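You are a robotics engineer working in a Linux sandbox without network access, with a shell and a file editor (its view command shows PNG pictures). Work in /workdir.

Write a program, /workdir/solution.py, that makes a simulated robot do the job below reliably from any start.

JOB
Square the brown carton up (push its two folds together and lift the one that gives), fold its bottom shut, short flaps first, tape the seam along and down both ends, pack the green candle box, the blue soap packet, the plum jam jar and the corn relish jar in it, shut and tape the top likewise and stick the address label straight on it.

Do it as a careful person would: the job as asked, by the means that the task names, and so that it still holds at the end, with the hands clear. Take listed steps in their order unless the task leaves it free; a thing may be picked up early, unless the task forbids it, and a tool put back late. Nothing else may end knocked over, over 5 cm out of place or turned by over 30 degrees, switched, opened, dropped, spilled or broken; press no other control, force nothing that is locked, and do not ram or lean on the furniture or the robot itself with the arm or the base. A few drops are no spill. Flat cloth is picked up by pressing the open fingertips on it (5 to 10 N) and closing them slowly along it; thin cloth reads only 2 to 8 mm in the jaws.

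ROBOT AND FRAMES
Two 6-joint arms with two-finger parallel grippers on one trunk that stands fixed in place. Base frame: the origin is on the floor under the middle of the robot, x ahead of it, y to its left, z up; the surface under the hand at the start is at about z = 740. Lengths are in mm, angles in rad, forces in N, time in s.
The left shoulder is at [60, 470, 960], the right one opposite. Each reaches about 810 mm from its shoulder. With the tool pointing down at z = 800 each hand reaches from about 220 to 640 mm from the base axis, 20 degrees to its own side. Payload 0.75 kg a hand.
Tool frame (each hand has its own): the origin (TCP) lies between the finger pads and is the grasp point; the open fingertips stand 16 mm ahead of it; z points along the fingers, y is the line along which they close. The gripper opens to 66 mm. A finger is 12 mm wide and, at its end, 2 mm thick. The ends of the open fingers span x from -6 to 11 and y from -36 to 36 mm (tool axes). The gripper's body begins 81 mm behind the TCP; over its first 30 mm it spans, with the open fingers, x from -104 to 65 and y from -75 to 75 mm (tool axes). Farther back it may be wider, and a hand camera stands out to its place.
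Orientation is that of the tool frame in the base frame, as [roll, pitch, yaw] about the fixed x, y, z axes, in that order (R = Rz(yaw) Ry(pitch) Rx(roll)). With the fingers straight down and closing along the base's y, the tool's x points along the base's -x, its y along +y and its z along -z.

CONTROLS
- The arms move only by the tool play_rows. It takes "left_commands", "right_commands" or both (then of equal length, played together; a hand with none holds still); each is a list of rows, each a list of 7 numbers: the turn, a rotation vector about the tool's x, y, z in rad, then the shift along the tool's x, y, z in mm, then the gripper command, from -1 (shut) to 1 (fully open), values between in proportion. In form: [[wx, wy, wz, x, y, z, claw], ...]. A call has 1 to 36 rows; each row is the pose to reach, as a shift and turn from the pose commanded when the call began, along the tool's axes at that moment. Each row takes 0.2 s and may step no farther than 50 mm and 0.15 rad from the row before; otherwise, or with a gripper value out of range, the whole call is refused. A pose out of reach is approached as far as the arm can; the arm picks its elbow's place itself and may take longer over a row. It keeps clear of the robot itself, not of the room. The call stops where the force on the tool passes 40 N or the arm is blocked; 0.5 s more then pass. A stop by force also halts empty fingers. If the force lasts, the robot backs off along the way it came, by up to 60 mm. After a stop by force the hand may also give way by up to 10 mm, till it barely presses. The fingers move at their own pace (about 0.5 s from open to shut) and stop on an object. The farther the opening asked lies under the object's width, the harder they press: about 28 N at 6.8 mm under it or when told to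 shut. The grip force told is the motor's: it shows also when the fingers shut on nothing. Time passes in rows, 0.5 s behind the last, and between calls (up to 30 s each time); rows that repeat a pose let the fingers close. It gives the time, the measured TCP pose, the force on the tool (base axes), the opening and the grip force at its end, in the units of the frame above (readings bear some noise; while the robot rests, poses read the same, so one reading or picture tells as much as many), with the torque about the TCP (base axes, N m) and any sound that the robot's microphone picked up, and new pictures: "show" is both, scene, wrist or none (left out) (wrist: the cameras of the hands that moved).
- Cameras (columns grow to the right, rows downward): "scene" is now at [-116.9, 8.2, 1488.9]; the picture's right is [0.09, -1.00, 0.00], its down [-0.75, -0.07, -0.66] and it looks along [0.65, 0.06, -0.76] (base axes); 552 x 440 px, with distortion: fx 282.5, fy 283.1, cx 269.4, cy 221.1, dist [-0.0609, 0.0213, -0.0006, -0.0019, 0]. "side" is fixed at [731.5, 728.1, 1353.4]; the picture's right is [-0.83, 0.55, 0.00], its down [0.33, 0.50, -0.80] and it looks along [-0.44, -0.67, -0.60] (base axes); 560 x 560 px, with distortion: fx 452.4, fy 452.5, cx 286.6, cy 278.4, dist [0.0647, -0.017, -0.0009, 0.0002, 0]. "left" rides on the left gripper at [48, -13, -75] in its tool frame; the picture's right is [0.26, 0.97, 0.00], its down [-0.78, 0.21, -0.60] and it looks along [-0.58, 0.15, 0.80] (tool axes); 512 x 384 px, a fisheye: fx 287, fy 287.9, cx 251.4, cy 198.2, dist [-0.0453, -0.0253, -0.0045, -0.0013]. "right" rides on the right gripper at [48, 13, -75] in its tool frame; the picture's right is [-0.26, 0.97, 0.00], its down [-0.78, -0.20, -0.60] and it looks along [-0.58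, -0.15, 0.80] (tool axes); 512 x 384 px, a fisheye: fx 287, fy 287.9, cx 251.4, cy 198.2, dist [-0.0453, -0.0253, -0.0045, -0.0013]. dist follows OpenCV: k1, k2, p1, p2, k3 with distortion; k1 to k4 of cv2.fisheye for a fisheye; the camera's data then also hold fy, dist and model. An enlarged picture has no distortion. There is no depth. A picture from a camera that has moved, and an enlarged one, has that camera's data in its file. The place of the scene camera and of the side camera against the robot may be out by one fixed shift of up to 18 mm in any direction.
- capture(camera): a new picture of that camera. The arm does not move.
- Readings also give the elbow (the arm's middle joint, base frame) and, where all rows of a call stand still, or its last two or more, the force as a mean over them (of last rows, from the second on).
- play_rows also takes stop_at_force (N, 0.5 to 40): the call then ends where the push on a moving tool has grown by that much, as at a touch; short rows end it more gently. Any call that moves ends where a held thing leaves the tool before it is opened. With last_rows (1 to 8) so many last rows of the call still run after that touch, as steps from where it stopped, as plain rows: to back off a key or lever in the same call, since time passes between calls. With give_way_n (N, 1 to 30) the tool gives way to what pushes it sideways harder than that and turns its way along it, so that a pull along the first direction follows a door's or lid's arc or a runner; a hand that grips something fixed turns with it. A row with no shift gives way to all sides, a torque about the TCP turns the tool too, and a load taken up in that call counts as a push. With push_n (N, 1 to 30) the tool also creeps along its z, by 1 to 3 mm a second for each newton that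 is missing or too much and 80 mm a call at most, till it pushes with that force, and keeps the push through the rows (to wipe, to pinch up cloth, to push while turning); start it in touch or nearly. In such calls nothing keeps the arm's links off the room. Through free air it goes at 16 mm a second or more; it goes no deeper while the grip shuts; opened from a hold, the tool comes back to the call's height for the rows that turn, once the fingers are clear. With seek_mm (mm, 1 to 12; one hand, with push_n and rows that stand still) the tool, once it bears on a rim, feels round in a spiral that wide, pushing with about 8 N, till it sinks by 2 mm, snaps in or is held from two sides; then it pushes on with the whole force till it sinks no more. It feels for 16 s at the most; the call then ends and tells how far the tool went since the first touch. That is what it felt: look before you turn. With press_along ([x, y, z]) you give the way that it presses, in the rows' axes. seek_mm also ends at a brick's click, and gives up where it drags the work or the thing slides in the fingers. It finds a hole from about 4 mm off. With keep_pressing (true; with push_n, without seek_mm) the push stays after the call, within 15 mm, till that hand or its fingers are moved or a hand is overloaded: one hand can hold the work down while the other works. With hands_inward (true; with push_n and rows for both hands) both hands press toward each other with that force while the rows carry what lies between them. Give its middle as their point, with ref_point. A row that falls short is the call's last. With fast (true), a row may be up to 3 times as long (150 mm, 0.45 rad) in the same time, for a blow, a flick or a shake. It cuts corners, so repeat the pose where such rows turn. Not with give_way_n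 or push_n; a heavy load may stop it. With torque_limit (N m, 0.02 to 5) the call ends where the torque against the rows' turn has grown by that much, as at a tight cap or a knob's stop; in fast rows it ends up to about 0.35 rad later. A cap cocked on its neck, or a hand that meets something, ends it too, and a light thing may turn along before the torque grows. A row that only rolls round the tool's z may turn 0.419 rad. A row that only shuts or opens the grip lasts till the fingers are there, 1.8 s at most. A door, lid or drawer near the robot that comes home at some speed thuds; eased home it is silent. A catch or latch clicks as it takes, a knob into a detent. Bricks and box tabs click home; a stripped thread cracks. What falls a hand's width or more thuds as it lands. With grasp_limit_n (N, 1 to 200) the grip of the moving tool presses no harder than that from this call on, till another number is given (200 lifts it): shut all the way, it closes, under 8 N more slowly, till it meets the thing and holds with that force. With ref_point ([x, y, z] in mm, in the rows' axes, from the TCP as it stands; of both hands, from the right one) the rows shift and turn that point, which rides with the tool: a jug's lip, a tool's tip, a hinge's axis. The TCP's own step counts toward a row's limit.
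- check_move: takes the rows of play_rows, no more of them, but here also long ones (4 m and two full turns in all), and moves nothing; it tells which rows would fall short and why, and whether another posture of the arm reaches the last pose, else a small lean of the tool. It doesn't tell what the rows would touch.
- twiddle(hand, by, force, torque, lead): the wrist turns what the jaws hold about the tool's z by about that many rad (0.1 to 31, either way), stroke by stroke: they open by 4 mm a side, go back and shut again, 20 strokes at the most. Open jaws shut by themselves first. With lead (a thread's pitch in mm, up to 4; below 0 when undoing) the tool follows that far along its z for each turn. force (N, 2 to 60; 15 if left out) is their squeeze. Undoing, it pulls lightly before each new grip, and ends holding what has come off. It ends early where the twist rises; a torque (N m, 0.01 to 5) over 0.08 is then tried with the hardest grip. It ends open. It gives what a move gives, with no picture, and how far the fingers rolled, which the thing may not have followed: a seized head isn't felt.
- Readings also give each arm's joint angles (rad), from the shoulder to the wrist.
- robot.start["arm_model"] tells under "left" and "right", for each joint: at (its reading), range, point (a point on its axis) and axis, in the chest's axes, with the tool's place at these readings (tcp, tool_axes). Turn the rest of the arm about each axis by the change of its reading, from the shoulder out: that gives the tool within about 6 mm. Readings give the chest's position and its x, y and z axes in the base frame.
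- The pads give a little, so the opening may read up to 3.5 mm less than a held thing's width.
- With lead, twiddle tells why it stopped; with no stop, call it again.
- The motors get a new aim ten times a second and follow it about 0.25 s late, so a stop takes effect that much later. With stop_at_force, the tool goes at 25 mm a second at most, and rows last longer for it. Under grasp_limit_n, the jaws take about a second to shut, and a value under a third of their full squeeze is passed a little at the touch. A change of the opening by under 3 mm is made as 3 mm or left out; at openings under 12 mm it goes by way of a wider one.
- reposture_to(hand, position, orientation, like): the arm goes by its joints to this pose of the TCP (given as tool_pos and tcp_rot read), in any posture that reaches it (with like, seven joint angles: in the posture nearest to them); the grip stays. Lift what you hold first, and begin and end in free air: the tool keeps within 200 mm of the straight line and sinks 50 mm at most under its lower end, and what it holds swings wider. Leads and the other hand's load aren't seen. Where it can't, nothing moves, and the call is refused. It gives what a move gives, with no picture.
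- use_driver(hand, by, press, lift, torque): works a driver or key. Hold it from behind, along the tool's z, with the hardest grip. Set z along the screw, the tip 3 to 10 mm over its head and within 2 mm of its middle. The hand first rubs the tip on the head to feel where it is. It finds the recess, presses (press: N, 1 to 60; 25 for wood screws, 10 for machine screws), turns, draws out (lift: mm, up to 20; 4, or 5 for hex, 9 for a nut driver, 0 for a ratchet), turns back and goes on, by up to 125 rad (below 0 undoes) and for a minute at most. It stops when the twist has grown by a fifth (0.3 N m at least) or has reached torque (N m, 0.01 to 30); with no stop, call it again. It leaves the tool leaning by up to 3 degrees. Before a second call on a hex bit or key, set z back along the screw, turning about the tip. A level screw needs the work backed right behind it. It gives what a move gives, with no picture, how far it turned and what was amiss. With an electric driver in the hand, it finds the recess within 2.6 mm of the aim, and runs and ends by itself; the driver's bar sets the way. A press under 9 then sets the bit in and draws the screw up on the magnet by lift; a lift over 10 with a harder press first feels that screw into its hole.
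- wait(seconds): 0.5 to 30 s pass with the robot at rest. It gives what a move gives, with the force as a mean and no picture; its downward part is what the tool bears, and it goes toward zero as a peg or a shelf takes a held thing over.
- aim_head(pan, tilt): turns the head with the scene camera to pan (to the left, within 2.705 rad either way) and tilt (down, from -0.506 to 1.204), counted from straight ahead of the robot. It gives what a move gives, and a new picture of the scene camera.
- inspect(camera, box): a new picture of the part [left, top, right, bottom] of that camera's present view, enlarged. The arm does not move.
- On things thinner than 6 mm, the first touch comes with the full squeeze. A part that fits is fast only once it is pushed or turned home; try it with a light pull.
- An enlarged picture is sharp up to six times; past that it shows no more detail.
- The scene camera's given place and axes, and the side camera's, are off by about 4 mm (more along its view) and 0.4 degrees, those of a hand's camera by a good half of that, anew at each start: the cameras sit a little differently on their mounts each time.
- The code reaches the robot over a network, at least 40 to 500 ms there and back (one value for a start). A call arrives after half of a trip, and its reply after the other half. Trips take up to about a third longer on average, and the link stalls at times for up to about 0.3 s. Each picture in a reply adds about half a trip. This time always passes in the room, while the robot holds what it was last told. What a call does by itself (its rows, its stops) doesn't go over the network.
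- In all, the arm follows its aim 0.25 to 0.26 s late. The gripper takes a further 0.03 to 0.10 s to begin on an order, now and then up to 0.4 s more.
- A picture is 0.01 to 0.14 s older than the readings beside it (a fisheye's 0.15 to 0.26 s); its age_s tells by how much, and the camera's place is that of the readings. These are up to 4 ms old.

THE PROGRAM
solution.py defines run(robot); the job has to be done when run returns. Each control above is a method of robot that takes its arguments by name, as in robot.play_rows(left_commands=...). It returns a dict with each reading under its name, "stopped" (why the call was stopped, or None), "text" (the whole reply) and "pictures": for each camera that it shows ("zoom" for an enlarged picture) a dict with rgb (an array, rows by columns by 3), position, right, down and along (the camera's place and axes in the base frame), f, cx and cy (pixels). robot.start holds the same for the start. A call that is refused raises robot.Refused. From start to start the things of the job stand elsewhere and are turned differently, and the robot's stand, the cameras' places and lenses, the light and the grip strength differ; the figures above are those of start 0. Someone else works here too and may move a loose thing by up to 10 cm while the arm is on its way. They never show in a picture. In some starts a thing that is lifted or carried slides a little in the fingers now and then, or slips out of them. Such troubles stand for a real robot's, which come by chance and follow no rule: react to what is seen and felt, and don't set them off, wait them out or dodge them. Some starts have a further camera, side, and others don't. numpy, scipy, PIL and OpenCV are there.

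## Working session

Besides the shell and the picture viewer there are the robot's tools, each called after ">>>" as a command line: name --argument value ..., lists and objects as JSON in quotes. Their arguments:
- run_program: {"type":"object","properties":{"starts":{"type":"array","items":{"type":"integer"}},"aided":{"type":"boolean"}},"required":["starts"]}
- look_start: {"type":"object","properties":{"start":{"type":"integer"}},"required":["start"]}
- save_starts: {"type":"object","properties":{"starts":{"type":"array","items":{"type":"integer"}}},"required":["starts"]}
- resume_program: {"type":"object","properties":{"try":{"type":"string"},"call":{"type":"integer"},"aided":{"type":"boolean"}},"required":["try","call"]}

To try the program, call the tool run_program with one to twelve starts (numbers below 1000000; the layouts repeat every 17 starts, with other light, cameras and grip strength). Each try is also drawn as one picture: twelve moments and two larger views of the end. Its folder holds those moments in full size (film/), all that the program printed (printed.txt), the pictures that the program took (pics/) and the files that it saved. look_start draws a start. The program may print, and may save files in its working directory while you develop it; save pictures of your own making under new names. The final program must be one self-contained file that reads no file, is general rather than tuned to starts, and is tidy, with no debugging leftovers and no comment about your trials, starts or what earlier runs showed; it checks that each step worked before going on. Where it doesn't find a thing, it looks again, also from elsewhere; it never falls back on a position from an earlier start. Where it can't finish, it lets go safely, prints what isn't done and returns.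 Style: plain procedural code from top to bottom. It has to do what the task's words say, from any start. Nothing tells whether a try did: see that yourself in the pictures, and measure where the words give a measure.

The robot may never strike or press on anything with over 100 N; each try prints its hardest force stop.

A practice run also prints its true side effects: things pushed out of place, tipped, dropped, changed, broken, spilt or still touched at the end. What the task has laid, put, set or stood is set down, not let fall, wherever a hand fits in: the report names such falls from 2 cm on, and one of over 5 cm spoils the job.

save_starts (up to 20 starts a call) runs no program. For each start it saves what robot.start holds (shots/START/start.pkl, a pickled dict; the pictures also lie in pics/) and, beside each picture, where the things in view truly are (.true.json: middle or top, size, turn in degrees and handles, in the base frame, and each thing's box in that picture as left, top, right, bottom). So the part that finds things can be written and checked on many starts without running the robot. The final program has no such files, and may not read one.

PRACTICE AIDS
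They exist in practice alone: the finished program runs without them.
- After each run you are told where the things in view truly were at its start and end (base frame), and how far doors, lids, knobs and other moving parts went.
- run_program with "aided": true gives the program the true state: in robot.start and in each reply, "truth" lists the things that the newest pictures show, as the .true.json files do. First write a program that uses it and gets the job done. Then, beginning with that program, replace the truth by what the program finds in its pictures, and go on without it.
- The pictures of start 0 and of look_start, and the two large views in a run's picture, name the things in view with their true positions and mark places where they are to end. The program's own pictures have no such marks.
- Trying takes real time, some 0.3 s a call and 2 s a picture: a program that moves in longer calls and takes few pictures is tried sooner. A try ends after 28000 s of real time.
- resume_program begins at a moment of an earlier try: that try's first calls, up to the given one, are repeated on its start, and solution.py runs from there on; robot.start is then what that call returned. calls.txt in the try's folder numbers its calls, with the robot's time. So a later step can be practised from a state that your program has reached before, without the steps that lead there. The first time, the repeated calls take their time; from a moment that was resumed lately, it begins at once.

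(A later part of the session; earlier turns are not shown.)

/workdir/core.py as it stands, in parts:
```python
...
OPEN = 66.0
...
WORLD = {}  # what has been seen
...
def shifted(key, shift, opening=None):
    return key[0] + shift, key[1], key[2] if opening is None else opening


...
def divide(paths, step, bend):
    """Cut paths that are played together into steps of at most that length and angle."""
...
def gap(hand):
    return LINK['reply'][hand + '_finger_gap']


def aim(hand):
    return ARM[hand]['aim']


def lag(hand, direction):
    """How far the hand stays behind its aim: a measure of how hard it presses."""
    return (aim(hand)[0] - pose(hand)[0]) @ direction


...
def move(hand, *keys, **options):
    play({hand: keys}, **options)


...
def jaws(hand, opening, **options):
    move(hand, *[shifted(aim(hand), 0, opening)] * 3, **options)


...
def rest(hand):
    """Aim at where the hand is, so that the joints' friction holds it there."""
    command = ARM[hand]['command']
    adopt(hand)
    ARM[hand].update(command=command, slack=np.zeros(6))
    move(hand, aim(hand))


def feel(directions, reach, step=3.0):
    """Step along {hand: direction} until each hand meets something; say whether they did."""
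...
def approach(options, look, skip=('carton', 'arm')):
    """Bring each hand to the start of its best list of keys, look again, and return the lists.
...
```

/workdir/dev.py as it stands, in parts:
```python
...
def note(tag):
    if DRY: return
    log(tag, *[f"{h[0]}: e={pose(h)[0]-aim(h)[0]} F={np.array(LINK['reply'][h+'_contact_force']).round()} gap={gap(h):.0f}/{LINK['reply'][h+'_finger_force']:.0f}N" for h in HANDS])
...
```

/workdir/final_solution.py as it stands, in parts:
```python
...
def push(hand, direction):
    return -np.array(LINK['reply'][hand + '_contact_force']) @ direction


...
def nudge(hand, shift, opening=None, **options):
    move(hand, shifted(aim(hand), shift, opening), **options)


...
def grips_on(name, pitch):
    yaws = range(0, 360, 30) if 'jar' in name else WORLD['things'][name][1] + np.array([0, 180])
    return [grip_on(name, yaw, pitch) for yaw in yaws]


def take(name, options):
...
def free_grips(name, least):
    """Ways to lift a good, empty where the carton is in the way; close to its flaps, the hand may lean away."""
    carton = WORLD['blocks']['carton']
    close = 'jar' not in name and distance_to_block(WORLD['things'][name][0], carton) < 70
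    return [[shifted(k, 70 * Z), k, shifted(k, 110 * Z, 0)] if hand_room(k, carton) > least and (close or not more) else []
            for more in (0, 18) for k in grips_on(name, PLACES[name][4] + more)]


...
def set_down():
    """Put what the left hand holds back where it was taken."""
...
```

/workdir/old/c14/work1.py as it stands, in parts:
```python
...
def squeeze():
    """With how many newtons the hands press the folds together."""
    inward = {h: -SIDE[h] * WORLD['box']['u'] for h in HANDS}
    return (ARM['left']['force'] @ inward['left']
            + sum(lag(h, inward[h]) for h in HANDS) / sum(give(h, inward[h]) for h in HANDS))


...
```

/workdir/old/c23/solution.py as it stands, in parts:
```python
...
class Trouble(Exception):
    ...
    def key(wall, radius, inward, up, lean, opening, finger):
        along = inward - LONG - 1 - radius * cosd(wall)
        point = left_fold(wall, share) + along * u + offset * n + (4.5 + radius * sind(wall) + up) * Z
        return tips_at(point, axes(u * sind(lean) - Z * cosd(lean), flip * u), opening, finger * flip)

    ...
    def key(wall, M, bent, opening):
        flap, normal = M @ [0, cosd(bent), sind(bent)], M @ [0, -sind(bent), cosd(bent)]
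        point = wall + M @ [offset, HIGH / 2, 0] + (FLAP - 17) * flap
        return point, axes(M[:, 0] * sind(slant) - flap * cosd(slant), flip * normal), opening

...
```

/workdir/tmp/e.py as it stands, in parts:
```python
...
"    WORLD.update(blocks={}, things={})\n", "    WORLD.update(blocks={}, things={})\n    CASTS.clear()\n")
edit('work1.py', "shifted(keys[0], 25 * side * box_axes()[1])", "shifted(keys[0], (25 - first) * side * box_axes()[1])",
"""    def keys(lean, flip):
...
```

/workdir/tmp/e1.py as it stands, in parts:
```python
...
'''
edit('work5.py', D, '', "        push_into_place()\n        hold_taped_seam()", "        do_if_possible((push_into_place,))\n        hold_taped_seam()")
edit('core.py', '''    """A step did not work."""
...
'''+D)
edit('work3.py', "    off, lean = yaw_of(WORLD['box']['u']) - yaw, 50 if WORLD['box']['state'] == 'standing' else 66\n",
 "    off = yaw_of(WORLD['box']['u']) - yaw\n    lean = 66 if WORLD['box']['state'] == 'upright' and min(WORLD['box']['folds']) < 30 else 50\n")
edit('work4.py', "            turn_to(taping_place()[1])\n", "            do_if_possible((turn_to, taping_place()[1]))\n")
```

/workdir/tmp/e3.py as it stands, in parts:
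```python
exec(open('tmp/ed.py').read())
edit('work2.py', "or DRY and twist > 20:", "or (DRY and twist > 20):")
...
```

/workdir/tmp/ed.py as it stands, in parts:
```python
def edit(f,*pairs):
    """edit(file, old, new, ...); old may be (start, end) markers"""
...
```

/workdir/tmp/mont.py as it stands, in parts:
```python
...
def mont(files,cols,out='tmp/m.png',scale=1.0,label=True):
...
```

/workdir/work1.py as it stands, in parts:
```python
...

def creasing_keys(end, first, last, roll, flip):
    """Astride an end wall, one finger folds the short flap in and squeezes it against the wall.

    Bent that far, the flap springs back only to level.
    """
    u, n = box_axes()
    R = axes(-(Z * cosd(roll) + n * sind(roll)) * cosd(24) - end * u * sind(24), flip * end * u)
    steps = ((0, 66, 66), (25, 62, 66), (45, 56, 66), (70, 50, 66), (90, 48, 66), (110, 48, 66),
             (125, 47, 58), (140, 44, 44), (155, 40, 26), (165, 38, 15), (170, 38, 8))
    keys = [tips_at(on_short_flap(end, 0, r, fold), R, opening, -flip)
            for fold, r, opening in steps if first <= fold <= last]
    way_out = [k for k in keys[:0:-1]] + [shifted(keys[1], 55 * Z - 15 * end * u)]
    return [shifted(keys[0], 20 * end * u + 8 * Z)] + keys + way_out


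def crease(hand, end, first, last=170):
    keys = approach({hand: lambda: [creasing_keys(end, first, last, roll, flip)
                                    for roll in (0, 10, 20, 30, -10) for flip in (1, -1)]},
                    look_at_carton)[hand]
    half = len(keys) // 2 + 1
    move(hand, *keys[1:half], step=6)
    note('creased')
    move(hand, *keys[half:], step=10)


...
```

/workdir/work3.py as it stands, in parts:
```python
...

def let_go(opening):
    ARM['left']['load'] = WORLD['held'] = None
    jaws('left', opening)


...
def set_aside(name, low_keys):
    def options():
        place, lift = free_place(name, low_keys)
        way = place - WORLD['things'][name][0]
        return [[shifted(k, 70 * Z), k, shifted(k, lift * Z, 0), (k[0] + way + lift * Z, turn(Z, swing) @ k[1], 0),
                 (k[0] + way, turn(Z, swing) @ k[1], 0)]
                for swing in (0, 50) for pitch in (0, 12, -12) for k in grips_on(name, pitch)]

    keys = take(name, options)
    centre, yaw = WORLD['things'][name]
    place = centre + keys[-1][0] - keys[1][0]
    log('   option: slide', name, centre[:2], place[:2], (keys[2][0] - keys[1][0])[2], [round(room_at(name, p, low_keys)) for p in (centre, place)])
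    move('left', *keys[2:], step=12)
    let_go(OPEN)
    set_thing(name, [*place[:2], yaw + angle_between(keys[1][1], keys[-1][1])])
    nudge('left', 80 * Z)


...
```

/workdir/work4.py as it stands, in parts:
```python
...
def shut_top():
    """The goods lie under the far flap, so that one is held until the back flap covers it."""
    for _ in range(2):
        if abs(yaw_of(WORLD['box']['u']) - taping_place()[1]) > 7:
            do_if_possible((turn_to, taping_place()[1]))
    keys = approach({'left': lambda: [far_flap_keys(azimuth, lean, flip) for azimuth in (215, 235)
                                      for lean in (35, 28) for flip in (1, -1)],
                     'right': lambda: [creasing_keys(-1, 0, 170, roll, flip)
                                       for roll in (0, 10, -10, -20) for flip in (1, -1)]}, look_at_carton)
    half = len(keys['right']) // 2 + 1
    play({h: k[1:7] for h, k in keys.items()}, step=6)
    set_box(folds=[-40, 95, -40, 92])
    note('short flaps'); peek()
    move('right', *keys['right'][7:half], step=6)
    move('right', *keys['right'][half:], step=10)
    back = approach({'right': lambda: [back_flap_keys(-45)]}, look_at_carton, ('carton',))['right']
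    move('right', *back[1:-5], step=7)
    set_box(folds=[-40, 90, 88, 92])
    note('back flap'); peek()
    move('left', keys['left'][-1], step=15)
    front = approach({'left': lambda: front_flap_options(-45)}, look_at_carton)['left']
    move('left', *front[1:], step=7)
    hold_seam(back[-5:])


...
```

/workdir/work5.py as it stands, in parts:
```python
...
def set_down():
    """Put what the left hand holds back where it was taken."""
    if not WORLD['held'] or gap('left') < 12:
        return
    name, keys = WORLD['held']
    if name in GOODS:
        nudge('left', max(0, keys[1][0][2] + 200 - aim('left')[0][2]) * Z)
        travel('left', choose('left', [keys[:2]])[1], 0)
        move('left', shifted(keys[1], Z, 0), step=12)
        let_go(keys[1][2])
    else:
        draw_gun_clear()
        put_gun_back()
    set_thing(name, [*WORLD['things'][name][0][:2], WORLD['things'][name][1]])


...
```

View /workdir/tmp/m.png

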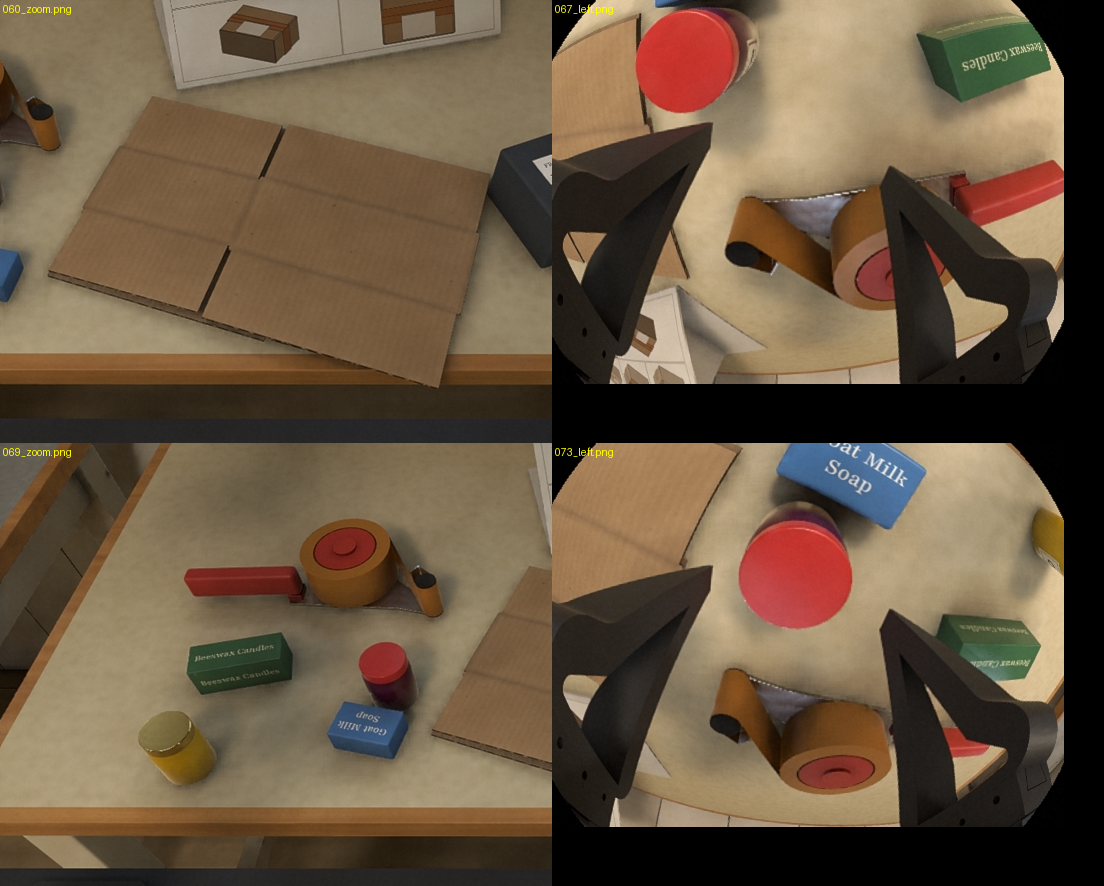

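>>> resume_program --try "124_start166" --call 60 --aided true

```text
start 166: the program ran to its end; ended at 137 s after 3 calls; force stops 1, the hardest at 64 N; side effects: farm jam is still touched; picture: runs/128_start166/film.png
truly, at the start (base frame, mm): green candle box middle [461.0, 463.0, 760.0], turned -77.0 degrees; brown carton inside top [425.0, 98.0, 828.0], turned -109.0 degrees; blue soap packet middle [373.0, 302.0, 755.0], turned 78.0 degrees; plum jam jar middle [478.0, 327.0, 773.0], turned 92.0 degrees; corn relish jar middle [337.0, 486.0, 773.0], turned 129.0 degrees; address label middle [430.0, -314.0, 815.0], turned -68.0 degrees; brown carton back bottom flap middle [324.0, -47.0, 752.0], turned to 0.0 degrees (shut 90.0, open 0.0); brown carton back wall middle [413.0, -77.0, 752.0], turned to 178.0 degrees (shut 90.0, open 0.0); brown carton right bottom flap middle [316.0, -82.0, 745.0], turned to -0.0 degrees (shut 90.0, open 0.0); brown carton right wall middle [401.0, -111.0, 745.0], turned to 2.0 degrees (shut 90.0, open 0.0); brown carton front bottom flap middle [379.0, 114.0, 742.0], turned to 0.0 degrees (shut 90.0, open 0.0); brown carton left bottom flap middle [394.0, 146.0, 749.0], turned to 0.0 degrees (shut 90.0, open 0.0); brown carton back top flap middle [502.0, -108.0, 752.0], turned to 0.0 degrees (shut 90.0, open 0.0); brown carton left wall middle [479.0, 117.0, 749.0], turned to 2.0 degrees (shut 90.0, open 0.0); brown carton front top flap middle [556.0, 53.0, 742.0], turned to 0.0 degrees (shut 90.0, open 0.0); brown carton left top flap middle [564.0, 87.0, 749.0], turned to 0.0 degrees (shut 90.0, open 0.0)
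truly, at the end (base frame, mm): green candle box middle [461.0, 463.0, 760.0], turned -77.0 degrees; brown carton inside top [425.0, 98.0, 828.0], turned -109.0 degrees; blue soap packet middle [373.0, 302.0, 755.0], turned 78.0 degrees; plum jam jar middle [375.0, 405.0, 774.0], turned 103.0 degrees; corn relish jar middle [337.0, 486.0, 773.0], turned 129.0 degrees; address label middle [430.0, -314.0, 815.0], turned -68.0 degrees; red tape gun middle [603.0, 406.0, 769.0], turned -88.0 degrees; brown carton left bottom flap middle [394.0, 146.0, 749.0], turned to 0.0 degrees (shut 90.0, open 0.0); brown carton front bottom flap middle [379.0, 114.0, 742.0], turned to 0.0 degrees (shut 90.0, open 0.0); brown carton left wall middle [479.0, 117.0, 749.0], turned to 2.0 degrees (shut 90.0, open 0.0); brown carton left top flap middle [564.0, 87.0, 749.0], turned to 0.0 degrees (shut 90.0, open 0.0); brown carton front top flap middle [556.0, 53.0, 742.0], turned to 0.0 degrees (shut 90.0, open 0.0); label feeder middle [454.0, -304.0, 777.0], turned -68.0 degrees
truly, parts that move: brown carton back bottom flap turns from 90 (shut) to 0 (open) degrees: 0 at the start, 0 to 0 on the way, 0 at the end; brown carton back wall turns from 90 (shut) to 0 (open) degrees: 178 at the start, 178 to 178 on the way, 178 at the end; brown carton right bottom flap turns from 90 (shut) to 0 (open) degrees: -0 at the start, -0 to -0 on the way, -0 at the end; brown carton right wall turns from 90 (shut) to 0 (open) degrees: 2 at the start, 2 to 2 on the way, 2 at the end; brown carton front bottom flap turns from 90 (shut) to 0 (open) degrees: 0 at the start, 0 to 0 on the way, 0 at the end; brown carton left bottom flap turns from 90 (shut) to 0 (open) degrees: 0 at the start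, 0 to 0 on the way, 0 at the end; brown carton back top flap turns from 90 (shut) to 0 (open) degrees: 0 at the start, 0 to 0 on the way, 0 at the end; brown carton left wall turns from 90 (shut) to 0 (open) degrees: 2 at the start, 2 to 2 on the way, 2 at the end
time: 135.9
left_tool_pos: [383.7, 401.7, 806.7]
left_tcp_rot: [3.084, 0.045, 3.014]
left_contact_force: [-1.1, 0.0, 1.0]
left_wrist_torque: [0.04, 0.01, 0.04]
left_finger_gap: 50.2
left_finger_force: 32.3
left_joint angles: [0.246, 0.246, 0.0, 2.201, -0.101, 0.66, 0.199]
left_elbow: [187.0, 437.9, 1236.0]
right_tool_pos: [308.7, -539.5, 1086.8]
right_tcp_rot: [3.11, -0.003, 2.88]
right_contact_force: [1.4, -1.1, 1.1]
right_wrist_torque: [0.01, 0.11, -0.05]
right_finger_gap: 66.0
right_finger_force: 0.0
right_joint angles: [-0.297, -0.326, 0.0, 1.82, 0.031, 1.655, -0.033]
right_elbow: [22.1, -457.8, 1263.0]
left joints allow a turn about the tool's z of: [3.142, -2.793]
chest position: [0.1, 0.1, 959.8]
chest axes: [[1.0, 0.0, 0.0], [0.0, 1.0, 0.0], [0.0, 0.0, 1.0]]
head pan, tilt: [0.0, 0.901]
stops so far: 1, the hardest at 64 N
stopped in row 27 (left hand): the force on the tool pass
green candle box None [461.0, 463.0, 760.0] 0 -77.0
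brown carton inside None None None -109.0
blue soap packet None [373.0, 302.0, 755.0] 0 78.0
plum jam jar None [375.0, 405.0, 774.0] 0 103.0
corn relish jar None [337.0, 486.0, 773.0] 0 129.0
address label None [430.0, -314.0, 815.0] 0 -68.0
red tape gun None [603.0, 406.0, 769.0] 0 -88.0
brown carton left wall 2.0 [479.0, 117.0, 749.0] None None
label feeder None [454.0, -304.0, 777.0] 0 -68.0
```

```bash
cd /workdir && ls runs/128_start166/pics && python3 - <<'E'
import sys,glob; sys.path.insert(0,'tmp'); from mont import mont
fs=sorted(glob.glob('runs/128_start166/pics/*.png'))
mont(fs[-3:],3,'tmp/m.png',1.0)
E
```

```text
080_zoom.json
080_zoom.png
081_left.json
081_left.png
082_side.json
082_side.png
```

View /workdir/tmp/m.png

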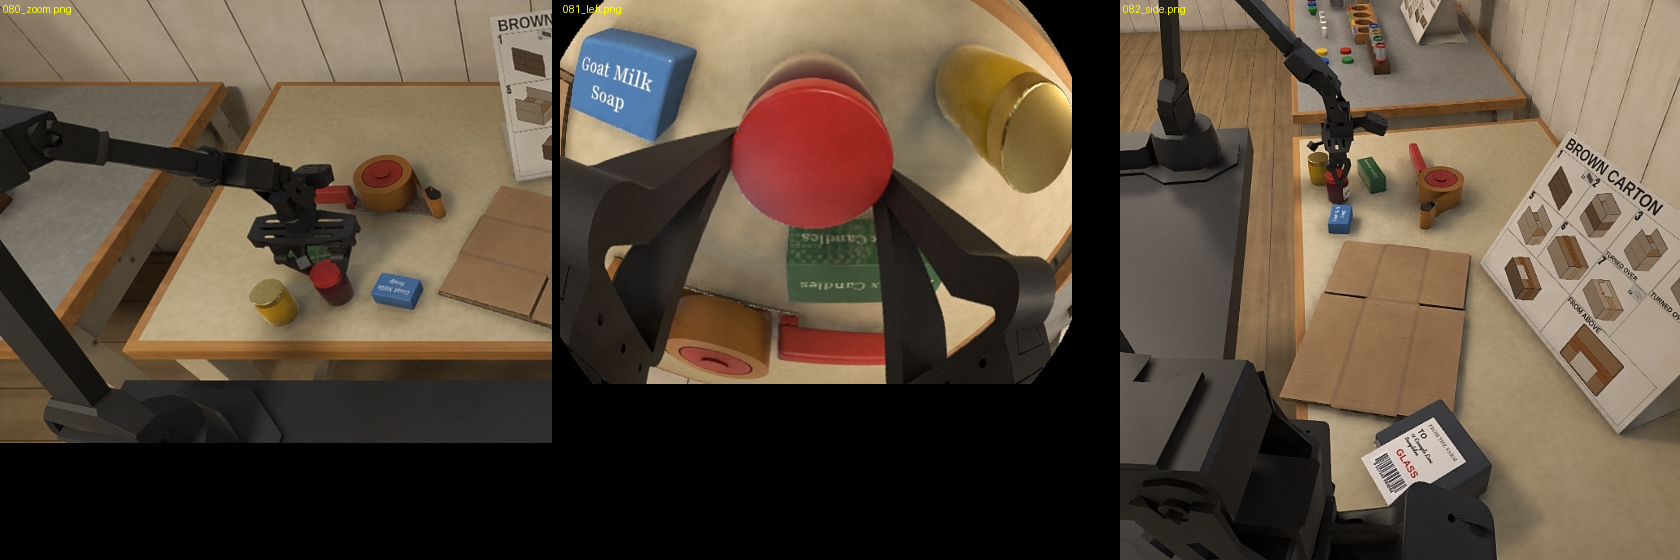

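>>> resume_program --try "124_start166" --call 59 --aided true

```text
start 166: the program ran to its end; ended at 131 s after 3 calls; force stops 0; side effects: farm jam is still touched; picture: runs/129_start166/film.png
truly, at the start (base frame, mm): green candle box middle [461.0, 463.0, 760.0], turned -77.0 degrees; brown carton inside top [425.0, 98.0, 828.0], turned -109.0 degrees; blue soap packet middle [373.0, 302.0, 755.0], turned 78.0 degrees; plum jam jar middle [478.0, 327.0, 773.0], turned 92.0 degrees; corn relish jar middle [337.0, 486.0, 773.0], turned 129.0 degrees; address label middle [430.0, -314.0, 815.0], turned -68.0 degrees; brown carton back bottom flap middle [324.0, -47.0, 752.0], turned to 0.0 degrees (shut 90.0, open 0.0); brown carton back wall middle [413.0, -77.0, 752.0], turned to 178.0 degrees (shut 90.0, open 0.0); brown carton right bottom flap middle [316.0, -82.0, 745.0], turned to -0.0 degrees (shut 90.0, open 0.0); brown carton right wall middle [401.0, -111.0, 745.0], turned to 2.0 degrees (shut 90.0, open 0.0); brown carton front bottom flap middle [379.0, 114.0, 742.0], turned to 0.0 degrees (shut 90.0, open 0.0); brown carton left bottom flap middle [394.0, 146.0, 749.0], turned to 0.0 degrees (shut 90.0, open 0.0); brown carton back top flap middle [502.0, -108.0, 752.0], turned to 0.0 degrees (shut 90.0, open 0.0); brown carton left wall middle [479.0, 117.0, 749.0], turned to 2.0 degrees (shut 90.0, open 0.0); brown carton front top flap middle [556.0, 53.0, 742.0], turned to 0.0 degrees (shut 90.0, open 0.0); brown carton left top flap middle [564.0, 87.0, 749.0], turned to 0.0 degrees (shut 90.0, open 0.0)
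truly, at the end (base frame, mm): green candle box middle [461.0, 463.0, 760.0], turned -77.0 degrees; brown carton inside top [425.0, 98.0, 828.0], turned -109.0 degrees; blue soap packet middle [373.0, 302.0, 755.0], turned 78.0 degrees; plum jam jar middle [429.0, 284.0, 774.0], turned 95.0 degrees; corn relish jar middle [337.0, 486.0, 773.0], turned 129.0 degrees; address label middle [430.0, -314.0, 815.0], turned -68.0 degrees; brown carton left bottom flap middle [394.0, 146.0, 749.0], turned to 0.0 degrees (shut 90.0, open 0.0); brown carton left wall middle [479.0, 117.0, 749.0], turned to 2.0 degrees (shut 90.0, open 0.0); brown carton front bottom flap middle [379.0, 114.0, 742.0], turned to 0.0 degrees (shut 90.0, open 0.0); red tape gun middle [603.0, 406.0, 769.0], turned -88.0 degrees; brown carton left top flap middle [564.0, 87.0, 749.0], turned to 0.0 degrees (shut 90.0, open 0.0); brown carton front top flap middle [556.0, 53.0, 742.0], turned to 0.0 degrees (shut 90.0, open 0.0); brown carton back bottom flap middle [324.0, -47.0, 752.0], turned to 0.0 degrees (shut 90.0, open 0.0); brown carton back wall middle [413.0, -77.0, 752.0], turned to 178.0 degrees (shut 90.0, open 0.0); brown carton right bottom flap middle [316.0, -82.0, 745.0], turned to -0.0 degrees (shut 90.0, open 0.0); brown carton right wall middle [401.0, -111.0, 745.0], turned to 2.0 degrees (shut 90.0, open 0.0)
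truly, parts that move: brown carton back bottom flap turns from 90 (shut) to 0 (open) degrees: 0 at the start, 0 to 0 on the way, 0 at the end; brown carton back wall turns from 90 (shut) to 0 (open) degrees: 178 at the start, 178 to 178 on the way, 178 at the end; brown carton right bottom flap turns from 90 (shut) to 0 (open) degrees: -0 at the start, -0 to -0 on the way, -0 at the end; brown carton right wall turns from 90 (shut) to 0 (open) degrees: 2 at the start, 2 to 2 on the way, 2 at the end; brown carton front bottom flap turns from 90 (shut) to 0 (open) degrees: 0 at the start, 0 to 0 on the way, 0 at the end; brown carton left bottom flap turns from 90 (shut) to 0 (open) degrees: 0 at the start, 0 to 0 on the way, 0 at the end; brown carton back top flap turns from 90 (shut) to 0 (open) degrees: 0 at the start, 0 to 0 on the way, 0 at the end; brown carton left wall turns from 90 (shut) to 0 (open) degrees: 2 at the start, 2 to 2 on the way, 2 at the end
time: 129.8
left_tool_pos: [434.4, 276.5, 776.3]
left_tcp_rot: [3.072, 0.066, 2.99]
left_contact_force: [0.7, -0.3, 5.0]
left_mean force: [-0.21, 0.3, 3.23]
left_wrist_torque: [-0.15, 0.14, 0.01]
left_finger_gap: 50.8
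left_finger_force: 33.0
left_joint angles: [0.518, 0.531, 0.0, 1.833, -0.131, 0.747, 0.463]
left_elbow: [236.1, 369.1, 1188.9]
right_tool_pos: [308.5, -539.7, 1087.0]
right_tcp_rot: [3.11, -0.005, 2.88]
right_contact_force: [3.5, -1.1, 0.3]
right_mean force: [3.58, -0.45, 1.46]
right_wrist_torque: [-0.06, -0.11, -0.08]
right_finger_gap: 66.0
right_finger_force: 0.0
right_joint angles: [-0.297, -0.326, 0.0, 1.82, 0.031, 1.655, -0.033]
right_elbow: [22.1, -458.0, 1263.0]
left joints allow a turn about the tool's z of: [3.491, -2.618]
chest position: [-0.0, 0.1, 959.8]
chest axes: [[1.0, 0.0, 0.0001], [0.0, 1.0, 0.0], [-0.0001, 0.0, 1.0]]
head pan, tilt: [0.0, 0.901]
green candle box None [461.0, 463.0, 760.0] 0 -77.0
brown carton inside None None None -109.0
blue soap packet None [373.0, 302.0, 755.0] 0 78.0
plum jam jar None [429.0, 284.0, 774.0] 0 95.0
corn relish jar None [337.0, 486.0, 773.0] 0 129.0
address label None [430.0, -314.0, 815.0] 0 -68.0
brown carton left wall 2.0 [479.0, 117.0, 749.0] None None
red tape gun None [603.0, 406.0, 769.0] 0 -88.0
brown carton back wall 178.0 [413.0, -77.0, 752.0] None None
brown carton right wall 2.0 [401.0, -111.0, 745.0] None None
```

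```bash
cd /workdir && cat tmp/cr.py; ls runs | cut -d_ -f1 | uniq | tail -22 | tr '\n' ' '; python3 tmp/cr.py 110 111 112 113 114 115 116 117 118 119 121 2>&1 | tail -50; cat mk.py; sed -n 1,200p dev.py
```

```text
import glob,re,sys,numpy as np
rows=[];top=[]
for f in sorted(sum([glob.glob(f'/workdir/runs/{r}_*/log.txt') for r in sys.argv[1:]],[])):
    L=open(f).read().split('\n'); c=[i for i,l in enumerate(L) if '] creased' in l]
    if len(c)>=2:
        try: g=re.findall(r'gap=(\d+)/(\d+)N',L[c[0]])[0]; g2=re.findall(r'gap=(\d+)/(\d+)N',L[c[1]])[1]
        except IndexError: continue
        for l in L[c[1]:c[1]+4]:
            m=re.search(r'lbf=(\d+).*rbf=(\d+)',l)
            if m: rows.append([*map(int,g),int(m[1]),*map(int,g2),int(m[2])]); break
    c=[i for i,l in enumerate(L) if '] short flaps' in l]
    if c:
        ms=[re.search(r'ltf=(\d+)',l) for l in L[c[0]:c[0]+8] if 'look' in l]
        if ms and ms[0]: top.append(int(ms[0][1]))
R=np.array(rows); print(len(R))
for a in (0,3) if len(R) else ():
    for g in sorted(set(R[:,a])): r=R[R[:,a]==g]; print('gap',g,len(r),'force',r[:,a+1].min(),r[:,a+1].max(),'rest',r[:,a+2].min(),np.median(r[:,a+2]),r[:,a+2].max())
    print('corr force',np.corrcoef(R[:,a+1],R[:,a+2])[0,1])
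print('top',np.unique(top,return_counts=True))
108 109 110 111 112 113 114 115 116 117 118 119 120 121 122 123 124 125 126 127 128 129 34
gap 7 1 force 24 24 rest 97 97.0 97
gap 8 2 force 13 28 rest 90 91.0 92
gap 9 19 force 7 27 rest 89 91.0 99
gap 10 5 force 9 12 rest 89 90.0 92
gap 11 3 force 8 16 rest 89 90.0 94
gap 12 1 force 8 8 rest 91 91.0 91
gap 13 3 force 8 9 rest 87 88.0 94
corr force 0.24822773129276968
gap 8 2 force 26 28 rest 93 93.5 94
gap 9 16 force 7 18 rest 93 94.0 99
gap 10 13 force 8 17 rest 92 94.0 94
gap 13 1 force 7 7 rest 94 94.0 94
gap 14 2 force 8 9 rest 90 91.5 93
corr force 0.04307890653661887
top (array([86, 88, 89, 90, 92]), array([ 1, 10,  5,  4,  1]))
"""mk.py FIRST LAST [TRY_FOLDER] : solution.py for the stages FIRST..LAST (resumed at FIRST from that try)"""
import sys,pickle,base64,glob,re,os
ALL=[l.strip() for l in open('stages.txt') if l.strip()]
def source(extra=''):
    return ''.join(open(f).read() for f in ['core.py','model.py','sight.py','look1.py']+sorted(glob.glob('work?.py'))+['dev.py'])+(open('exp.py').read() if os.path.exists('exp.py') else '')+extra
if __name__=='__main__':
    a,b=sys.argv[1:3]; stages=ALL[ALL.index(a):ALL.index(b)+1] if b in ALL else b.split(";")
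    extra=f'\nSTAGES={stages!r}\n'
    if len(sys.argv)>3:
        d=glob.glob(f'runs/{int(sys.argv[3]):03d}_start'+(sys.argv[4] if len(sys.argv)>4 else '*'))[0]; marks=[l for l in open(d+'/log.txt') if '=====' in l]
        line=[l for l in marks if l.split('===== ')[1].strip()==a] or [marks[-1]]
        call=int(line[0][1:].split()[0]); f=open(d+'/state.pkl','rb')
        while True:
            s=pickle.load(f)
            if s[0]==call: break
        extra+=f'CALLS={call}\nSAVED={base64.b64encode(s[1])!r}\n'; print('resume',os.path.basename(d),'call',call,line[0].strip())
    open('solution.py','w').write(source(extra))


# ================= development harness (never in the final program) =================
import pickle, base64, traceback
np.set_printoptions(precision=1, suppress=True, linewidth=200)
DRY = globals().get('DRY', False)
def wrap(degrees, period=360):
    return (degrees + period / 2) % period - period / 2


def log(*a):
    if DRY:
        if 'option' in str(a[0]): print(*a)
    else:
        with open('log.txt', 'a') as f: print(f"[{LINK.get('calls',0)} {LINK['reply']['time']}]", *a, file=f)
def save_state():
    if DRY: return
    with open('state.pkl', 'ab') as f: pickle.dump((LINK['calls'], pickle.dumps((ARM, {**WORLD, 'casts': CASTS}, ERRORS))), f)
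class Counting:
    def __init__(s, robot): s._r = robot
    def __getattr__(s, n):
        f = getattr(s._r, n)
        if n in ('start', 'Refused'): return f
        def call(**kw):
            r = f(**kw); LINK['calls'] += 1
            if r.get('pictures'): LINK['last_truth'] = r.get('truth', [])
            x = [l[:170] for l in r['text'].split('\n') if l.startswith(('stopped', 'heard')) or any(w in l for w in ('leant', 'out of reach', 'short', 'block', 'hot', 'overload'))]
            if x: log('!!', x)
            if n == 'play_rows' and not DRY:
                with open('forces.pkl', 'ab') as g: pickle.dump((LINK['calls'], {h: (ARM[h]['command'], r[h + '_joint angles'], r[h + '_tool_pos'], r[h + '_tcp_rot'], r[h + '_contact_force'], r[h + '_wrist_torque']) for h in HANDS}), g)
            if r.get('pictures') and not DRY:
                with open('truth.pkl', 'ab') as g: pickle.dump((LINK['calls'], LINK.get('stage'), r.get('truth', []), {h: (joints(h), gap(h), reading(h)) for h in HANDS}, {**WORLD.get('box', {}), 'errors': dict(ERRORS), 'hold': WORLD.get('hold'), 'things': dict(WORLD.get('things', {}))}), g)
            return r
        return call
def note(tag):
    if DRY: return
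    log(tag, *[f"{h[0]}: e={pose(h)[0]-aim(h)[0]} F={np.array(LINK['reply'][h+'_contact_force']).round()} gap={gap(h):.0f}/{LINK['reply'][h+'_finger_force']:.0f}N" for h in HANDS])
_choose = choose
def choose(hand, options, skip=('carton', 'arm'), held=False):
    i, q = _choose(hand, options, skip, held); keys = options[i]; Q = trace(hand, keys, q)
    c = clearances(hand, Q, max(k[2] for k in keys), skip); c = {n: round(v.min()) for n, v in c.items() if v.min() < (5 if DRY else 15) and (n != 'table' or (LINK['stage'] == 'turn_over' and v.min() < -3)) and (n!='stand' or v.min()<-12)}
    m = min(map(joint_margin, Q)); b = np.abs(Q[:, 4]).min()
    e = Q[:,2].min()-CRANK
    if DRY and not globals().get('VERBOSE'):
        w = {**{n.split()[-2 if ' ' in n else 0]: v for n, v in c.items() if v < 0}, **({'m': round(m, 2)} if m < 0.08 else {}), **({'q4': round(b, 2)} if b < 0.12 else {}), **({'el': round(e, 2)} if e < 0.25 else {})}
        LINK.setdefault('warn', {})[LINK['stage'] + ':' + hand[0] + (str(len(WORLD['blocks'])) + '+' * (ARM[hand]['load'] is not None) if 'pack' in LINK['stage'] else '')] = ','.join(f'{k}={v}' for k, v in w.items())
    else: log(f"   {LINK.get('stage')} {hand} option {i}/{len(options)} margin {m:.2f} q4 {b:.2f} elbow {e:.2f}", c)
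    return i, q
def true_carton():
    T = {t['name']: t for t in LINK.get('last_truth', [])}
    if 'brown carton' not in T: return None
    t = T['brown carton']; state = WORLD['box']['state']
    s = ' '.join(''.join(w[0] for w in n.split()[2:]) + f"={v['now']:.0f}" for n, v in sorted(T.items()) if n.startswith('brown carton') and 'flap' in n and abs(v['now']) > 1.5 and (state != 'upright' or 'top' in n or abs(v['now'] - 90) > 3))
    ws = [abs(k - T['brown carton ' + w + ' wall']['now']) for w, k in (('left', 0), ('right', 0), ('back', 180)) if 'brown carton ' + w + ' wall' in T]
    wall = ws[0] if ws else WORLD['box']['wall']; u = -heading(t['yaw']); c = np.array(t['centre'])
    if state == 'upright': u, wall = -u, 180 - wall
    m = c - 85 * cosd(wall) * u if t['tilt'] < 45 else c - 86.7 * (u * cosd(wall) + np.cross(Z, u) * sind(wall))
    return m, u, wall, (f"tilt={t['tilt']} z={t['foot_top_z'][0]:.0f} " if t['tilt'] not in (0, 90) or round(t['foot_top_z'][0]) not in (740, 741, 742, 825, 826) else '') + s
def saw_carton(x, match):
    t = true_carton()
    log(f"look {x[:2].round()} yaw {x[3]:.0f} wall {x[4]:.0f} m {match:.2f}", *(['err', np.r_[x[:2] - t[0][:2], wrap(x[3] - yaw_of(t[1])), x[4] - t[2]].round(), t[3]] if t else []))
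def saw_thing(name, x, match):
    t = {t['name']: t for t in LINK.get('last_truth', [])}.get(name)
    log(f"   saw {name.split()[-2:][0]} {x.round()} m {match:.2f}", *(['err', np.r_[x[:2] - t['centre'][:2], 0 if 'jar' in name else wrap(x[2] - t['yaw'], 180)].round()] if t else []))
def saw_held(x, match, held):
    t = {t['name']: t for t in LINK.get('last_truth', [])}.get('red tape gun'); p, R = pose('left'); P = lambda v: p + R @ (x[:3] + held @ (v - GRIP)); M = np.array([*box_axes(), Z])
    if t: ec, eh = M @ (P(np.zeros(3)) - t['centre']), M @ (P(np.array([-93.3, -17.2, 0])) - t['handles'][0])
    log(f'   held {x.round()} m {match:.2f} roller', where(P(ROLLER)).round(), *(['err c', ec.round(), 'h', eh.round()] if t else []))
def side_zoom(P, half):
    pic = WORLD.get('side')
    if pic is None: return zoom(P, half)
    c = project(pic, P); w = half * pic['f'] / np.linalg.norm(P - pic['position'])
    try: LINK['robot'].inspect(camera='side', box=[int(max(0, c[0] - w)), int(max(0, c[1] - w)), int(min(559, c[0] + w)), int(min(559, c[1] + w))])
    except LINK['robot'].Refused: LINK['calls'] += 0
def peek(side=False):
    if DRY: return
    (side_zoom if side else zoom)(WORLD['blocks']['carton'][0], 290); t = true_carton()
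    if t: log(f'   true {t[0][:2].round()} yaw {yaw_of(t[1]):.0f} wall {t[2]:.0f}', t[3])
def run(robot):
    LINK['calls'] = globals().get('CALLS', 0); connect(Counting(robot)); WORLD.update(blocks={}, things={}, held=None, label=None, taped=None, doubts=[])
    if not DRY and 'side' in robot.start.get('pictures', {}): WORLD['side'] = {k: v for k, v in develop(robot.start, 'side').items() if k in ('position', 'f', 'middle', 'axes')}
    if 'SAVED' in globals():
        a, w, e = pickle.loads(base64.b64decode(SAVED)); ARM.update(a); WORLD.update(w); ERRORS.update(e); CASTS.update(w.get('casts', {}))
    for stage in STAGES:
        LINK['stage'] = stage
        if not DRY: log('=====', stage); save_state()
        try: eval(stage) if '(' in stage else attempt(*eval(stage.rstrip('2') + ','))
        except Trouble as e:
            print('TROUBLE in', stage, e, [f.name+':'+str(f.lineno) for f in traceback.extract_tb(e.__traceback__)[2:]]); log('TROUBLE', e); return finish()
    if not DRY: log('===== end'); save_state(); print('done', LINK['reply']['time']); finish()
def log_trouble(e):
    t = ' '.join(f.name + ':' + str(f.lineno) for f in traceback.extract_tb(e.__traceback__)[1:]); log('TROUBLE', repr(e) if type(e) is not Trouble else e, t)
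    if DRY: print(t)
def _staged(name):
    f = globals()[name]
    def g(*a):
        LINK['stage'] = name
        if not DRY: log('=====', name + '()' + ' ' * (WORLD['box']['state'] == 'upright' and name not in ('shut_top', 'turn_over')) + '#' * (WORLD['box']['state'] == 'upright' and name not in ('shut_top', 'turn_over'))); save_state()
        return f(*a)
    globals()[name] = g
for _n in 'free_carton square_up stand_up fold_long_flaps shut_top bring_gun take_gun tape_near_end tape_along tape_far_end put_gun_back turn_over'.split(): _staged(_n)
def finish():
    if not DRY and 'carton' in WORLD['blocks']: log('END'); peek(); peek(True)
def check(hand, keys):
    Q = trace(hand, [aim(hand), *keys], ARM[hand]['q'])
    if Q is None: return
    c = clearances(hand, Q, 22, ('carton',)); c = {n: round(v.min()) for n, v in c.items() if v.min() < 10 and (n != 'stand' or v.min() < -12)}
    m = min(map(joint_margin, Q)); b = np.abs(Q[:, 4]).min()
    if min([0,*[v + 12 * (n in ('stand', 'arm')) - 10 * (n == 'leaflet') for n, v in c.items()]]) < -6 or m < 0.1 or b < 0.15 or Q[:,2].min()-CRANK < 0.35: log(f"   {LINK.get('stage')} option: check {where(keys[-1][0]+keys[-1][1]@WORLD['hold'][0]).round()} margin {m:.2f} q4 {b:.2f} elbow {Q[:,2].min()-CRANK:.2f}", c)
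def see_roller(P=None):
    if not DRY: (zoom if P is not None and where(P)[0] < 0 else side_zoom)(pose('left')[0] + pose('left')[1] @ WORLD['hold'][0] if P is None else P, 130)
DRY_WIDTH = {'take_gun': 22}
def see_goods():
    if DRY: return
    for t in LINK['robot'].capture(camera='left').get('truth', []):
        if t['name'] in GOODS and t['name'] not in WORLD['blocks']: log('   in', t['name'], where(np.array(t['centre'])).round(), round(wrap(t['yaw'] - yaw_of(WORLD['box']['u']), 180)), t['tilt'])
FAULTS = set()
def fault(tag):
    if tag in FAULTS: FAULTS.remove(tag); raise Trouble('made-up fault ' + tag)
def see_label(tag):
    if DRY: return
    note(tag); (side_zoom if tag in ('end', 'up 40', 'up 10') else zoom)(pose('right')[0] if tag != 'end' else at(0, 0, 0), 130); t = {t['name']: t for t in LINK['last_truth']}.get('address label')
    if t: log('   label', where(np.array(t['centre'])).round(), round(t['yaw'] - yaw_of(WORLD['box']['u'])), t['tilt'], t['foot_top_z'])
```

```bash
cd /workdir && cat runs/127_start170/printed.txt | cut -c1-220 | head -60
```

```text
4 7.9 18.7 [488.9, 104.1, 915.4] None [(' left bottom flap', 166.2, None)] [[346.0, 105.0, 882.0]]
0 7.8 18.7 [489.0, 104.1, 915.4] None [(' left bottom flap', 166.5, None)] [[346.0, 106.0, 882.0]]
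30 32.6 0.5 [488.9, 104.4, 915.6] None [(' left bottom flap', 131.3, None)] [[343.0, 105.0, 876.0]]
```

```bash
cd /workdir && export OMP_NUM_THREADS=1 && mkdir -p old/c26 && cp core.py model.py sight.py look1.py work?.py dev.py old/c26/ && python3 - <<'E'
exec(open('tmp/ed.py').read())
edit('work1.py', '''def crease(hand, end, first, last=170):
    keys = approach({hand: lambda: [creasing_keys(end, first, last, roll, flip)
                                    for roll in (0, 10, 20, 30, -10) for flip in (1, -1)]},
                    look_at_carton)[hand]
    half = len(keys) // 2 + 1
    move(hand, *keys[1:half], step=6)
    note('creased')
    move(hand, *keys[half:], step=10)
''', '''def finish_crease(hand, keys, done):
    """Play the rest of the creasing keys; a stiff flap needs a harder squeeze."""
    half = len(keys) // 2 + 1
    move(hand, *keys[done:half], step=6)
    if gap(hand) > 11:
        jaws(hand, 4)
    note('creased')
    move(hand, *keys[half:], step=10)


def crease(hand, end, first):
    keys = approach({hand: lambda: [creasing_keys(end, first, roll, flip)
                                    for roll in (0, 10, 20, 30, -10) for flip in (1, -1)]}, look_at_carton)
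    finish_crease(hand, keys[hand], 1)
''', 'def creasing_keys(end, first, last, roll, flip):', 'def creasing_keys(end, first, roll, flip):',
 'if first <= fold <= last]', 'if fold >= first]')
edit('work4.py', "creasing_keys(-1, 0, 170, roll, flip)", "creasing_keys(-1, 0, roll, flip)",
 "    half = len(keys['right']) // 2 + 1\n", "",
 """    move('right', *keys['right'][7:half], step=6)
    move('right', *keys['right'][half:], step=10)
""", "    finish_crease('right', keys['right'], 7)\n")
edit('work3.py', '''def let_go(opening):''', '''def lower_to(key):
    """A good that has slid in the fingers meets the table early, so it is lowered by feel."""
    least = np.inf
    for lower in divide({'left': [aim('left'), key]}, 8, 6)['left']:
        move('left', lower)
        least = min(least, lag('left', -Z))
        if lag('left', -Z) > least + 8:
            return rest('left')


def let_go(opening):''',
 """    move('left', *keys[2:], step=12)
    let_go(OPEN)""", """    move('left', *keys[2:-1], step=12)
    lower_to(keys[-1])
    let_go(OPEN)""")
edit('work5.py', "        move('left', shifted(keys[1], Z, 0), step=12)\n", "        lower_to(shifted(keys[1], Z, 0))\n")
E
grep -n "creasing_keys\|crease(" *.py | grep -v "^solution\|^fallback\|^final_sol"; python3 mk.py survey check_gun2; time python3 dry.py | grep -v option | cut -c1-220 | tail -30
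```

```text
work1.py:369:def creasing_keys(end, first, roll, flip):
work1.py:384:def finish_crease(hand, keys, done):
work1.py:394:def crease(hand, end, first):
work1.py:395:    keys = approach({hand: lambda: [creasing_keys(end, first, roll, flip)
work1.py:397:    finish_crease(hand, keys[hand], 1)
work1.py:421:    crease('left', 1, 0)
work1.py:424:    crease('right', -1, 25)
work4.py:23:                     'right': lambda: [creasing_keys(-1, 0, roll, flip)
work4.py:28:    finish_crease('right', keys['right'], 7)
--- 0: 315 calls 793.2 s, cpu 8 lay_label:l(arm=-12)
--- 1: 318 calls 799.6 s, cpu 8 lay_label:l(arm=-12)
--- 2: 348 calls 853.6 s, cpu 8 lay_label:l(arm=-12)
--- 3: 337 calls 838.6 s, cpu 8 pack,'blue soap packet':l7(carton=-1) lay_label:l(arm=-12)
--- 4: 337 calls 840.4 s, cpu 8 pack,'green candle box':l8(jam=-3) pack,'blue soap packet':l7(stand=-18) lay_label:l(arm=-12)
--- 5: 335 calls 827.0 s, cpu 8 lay_label:l(arm=-12)
--- 6: 341 calls 843.6 s, cpu 8 pack,'green candle box':l8(relish=-3) lay_label:l(arm=-13)
--- 7: 309 calls 787.0 s, cpu 7 lay_label:l(arm=-12)
--- 8: 330 calls 834.8 s, cpu 8 lay_label:l(arm=-14)
--- 9: 335 calls 830.6 s, cpu 7 lay_label:l(arm=-12)
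--- 10: 339 calls 843.6 s, cpu 9 open_carton:r(feeder=-17) lay_label:l(arm=-12)
--- 11: 339 calls 840.0 s, cpu 9 open_carton:r(feeder=-17) pack,'green candle box':l8(jam=-5) lay_label:l(arm=-13)
--- 12: 321 calls 800.0 s, cpu 7 lay_label:l(arm=-12)
--- 13: 313 calls 802.8 s, cpu 7 lay_label:l(arm=-12)
--- 14: 326 calls 826.0 s, cpu 9 pack,'green candle box':l8(jam=-6) pack,'blue soap packet':l7(carton=-3) lay_label:l(arm=-12)
--- 15: 334 calls 842.4 s, cpu 9 lay_label:l(arm=-13)
--- 16: 311 calls 786.0 s, cpu 7 turn_over:r(table=-8,feeder=-7) lay_label:l(arm=-12)
real	1m11.957s
user	2m14.872s
sys	0m0.972s
```

```bash
cd /workdir && cat stages.txt | head -5 && cat > exp.py <<'E'
_lower_to = lower_to
def lower_to(key):
    global move
    m, lags = move, []
    def move(*a, **k):
        m(*a, **k); lags.append((round(lag('left', -Z), 1), round(push('left', -Z))))
    try: _lower_to(key)
    finally: move = m
    print('lower', round(aim('left')[0][2] - key[0][2]), ' '.join(f'{a}/{b}' for a, b in lags))
def high_test():
    name = 'corn relish jar'
    keys = take(name, lambda: [[shifted(k, 70 * Z), shifted(k, 28 * Z), shifted(k, 110 * Z, 0)] for k in grips_on(name, 0)])
    WORLD['held'] = name, [keys[0], shifted(keys[1], -28 * Z)]
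    set_down(); nudge('left', 80 * Z)
    name = 'plum jam jar'
    take(name, lambda: free_grips(name, -16))
    set_down(); nudge('left', 80 * Z)
E
python3 mk.py survey "survey;calibrate;clear_goods();high_test()"; rm exp.py
```

```text
survey
calibrate
open_carton
fold_bottom_short_flaps
turn_for_taping
```

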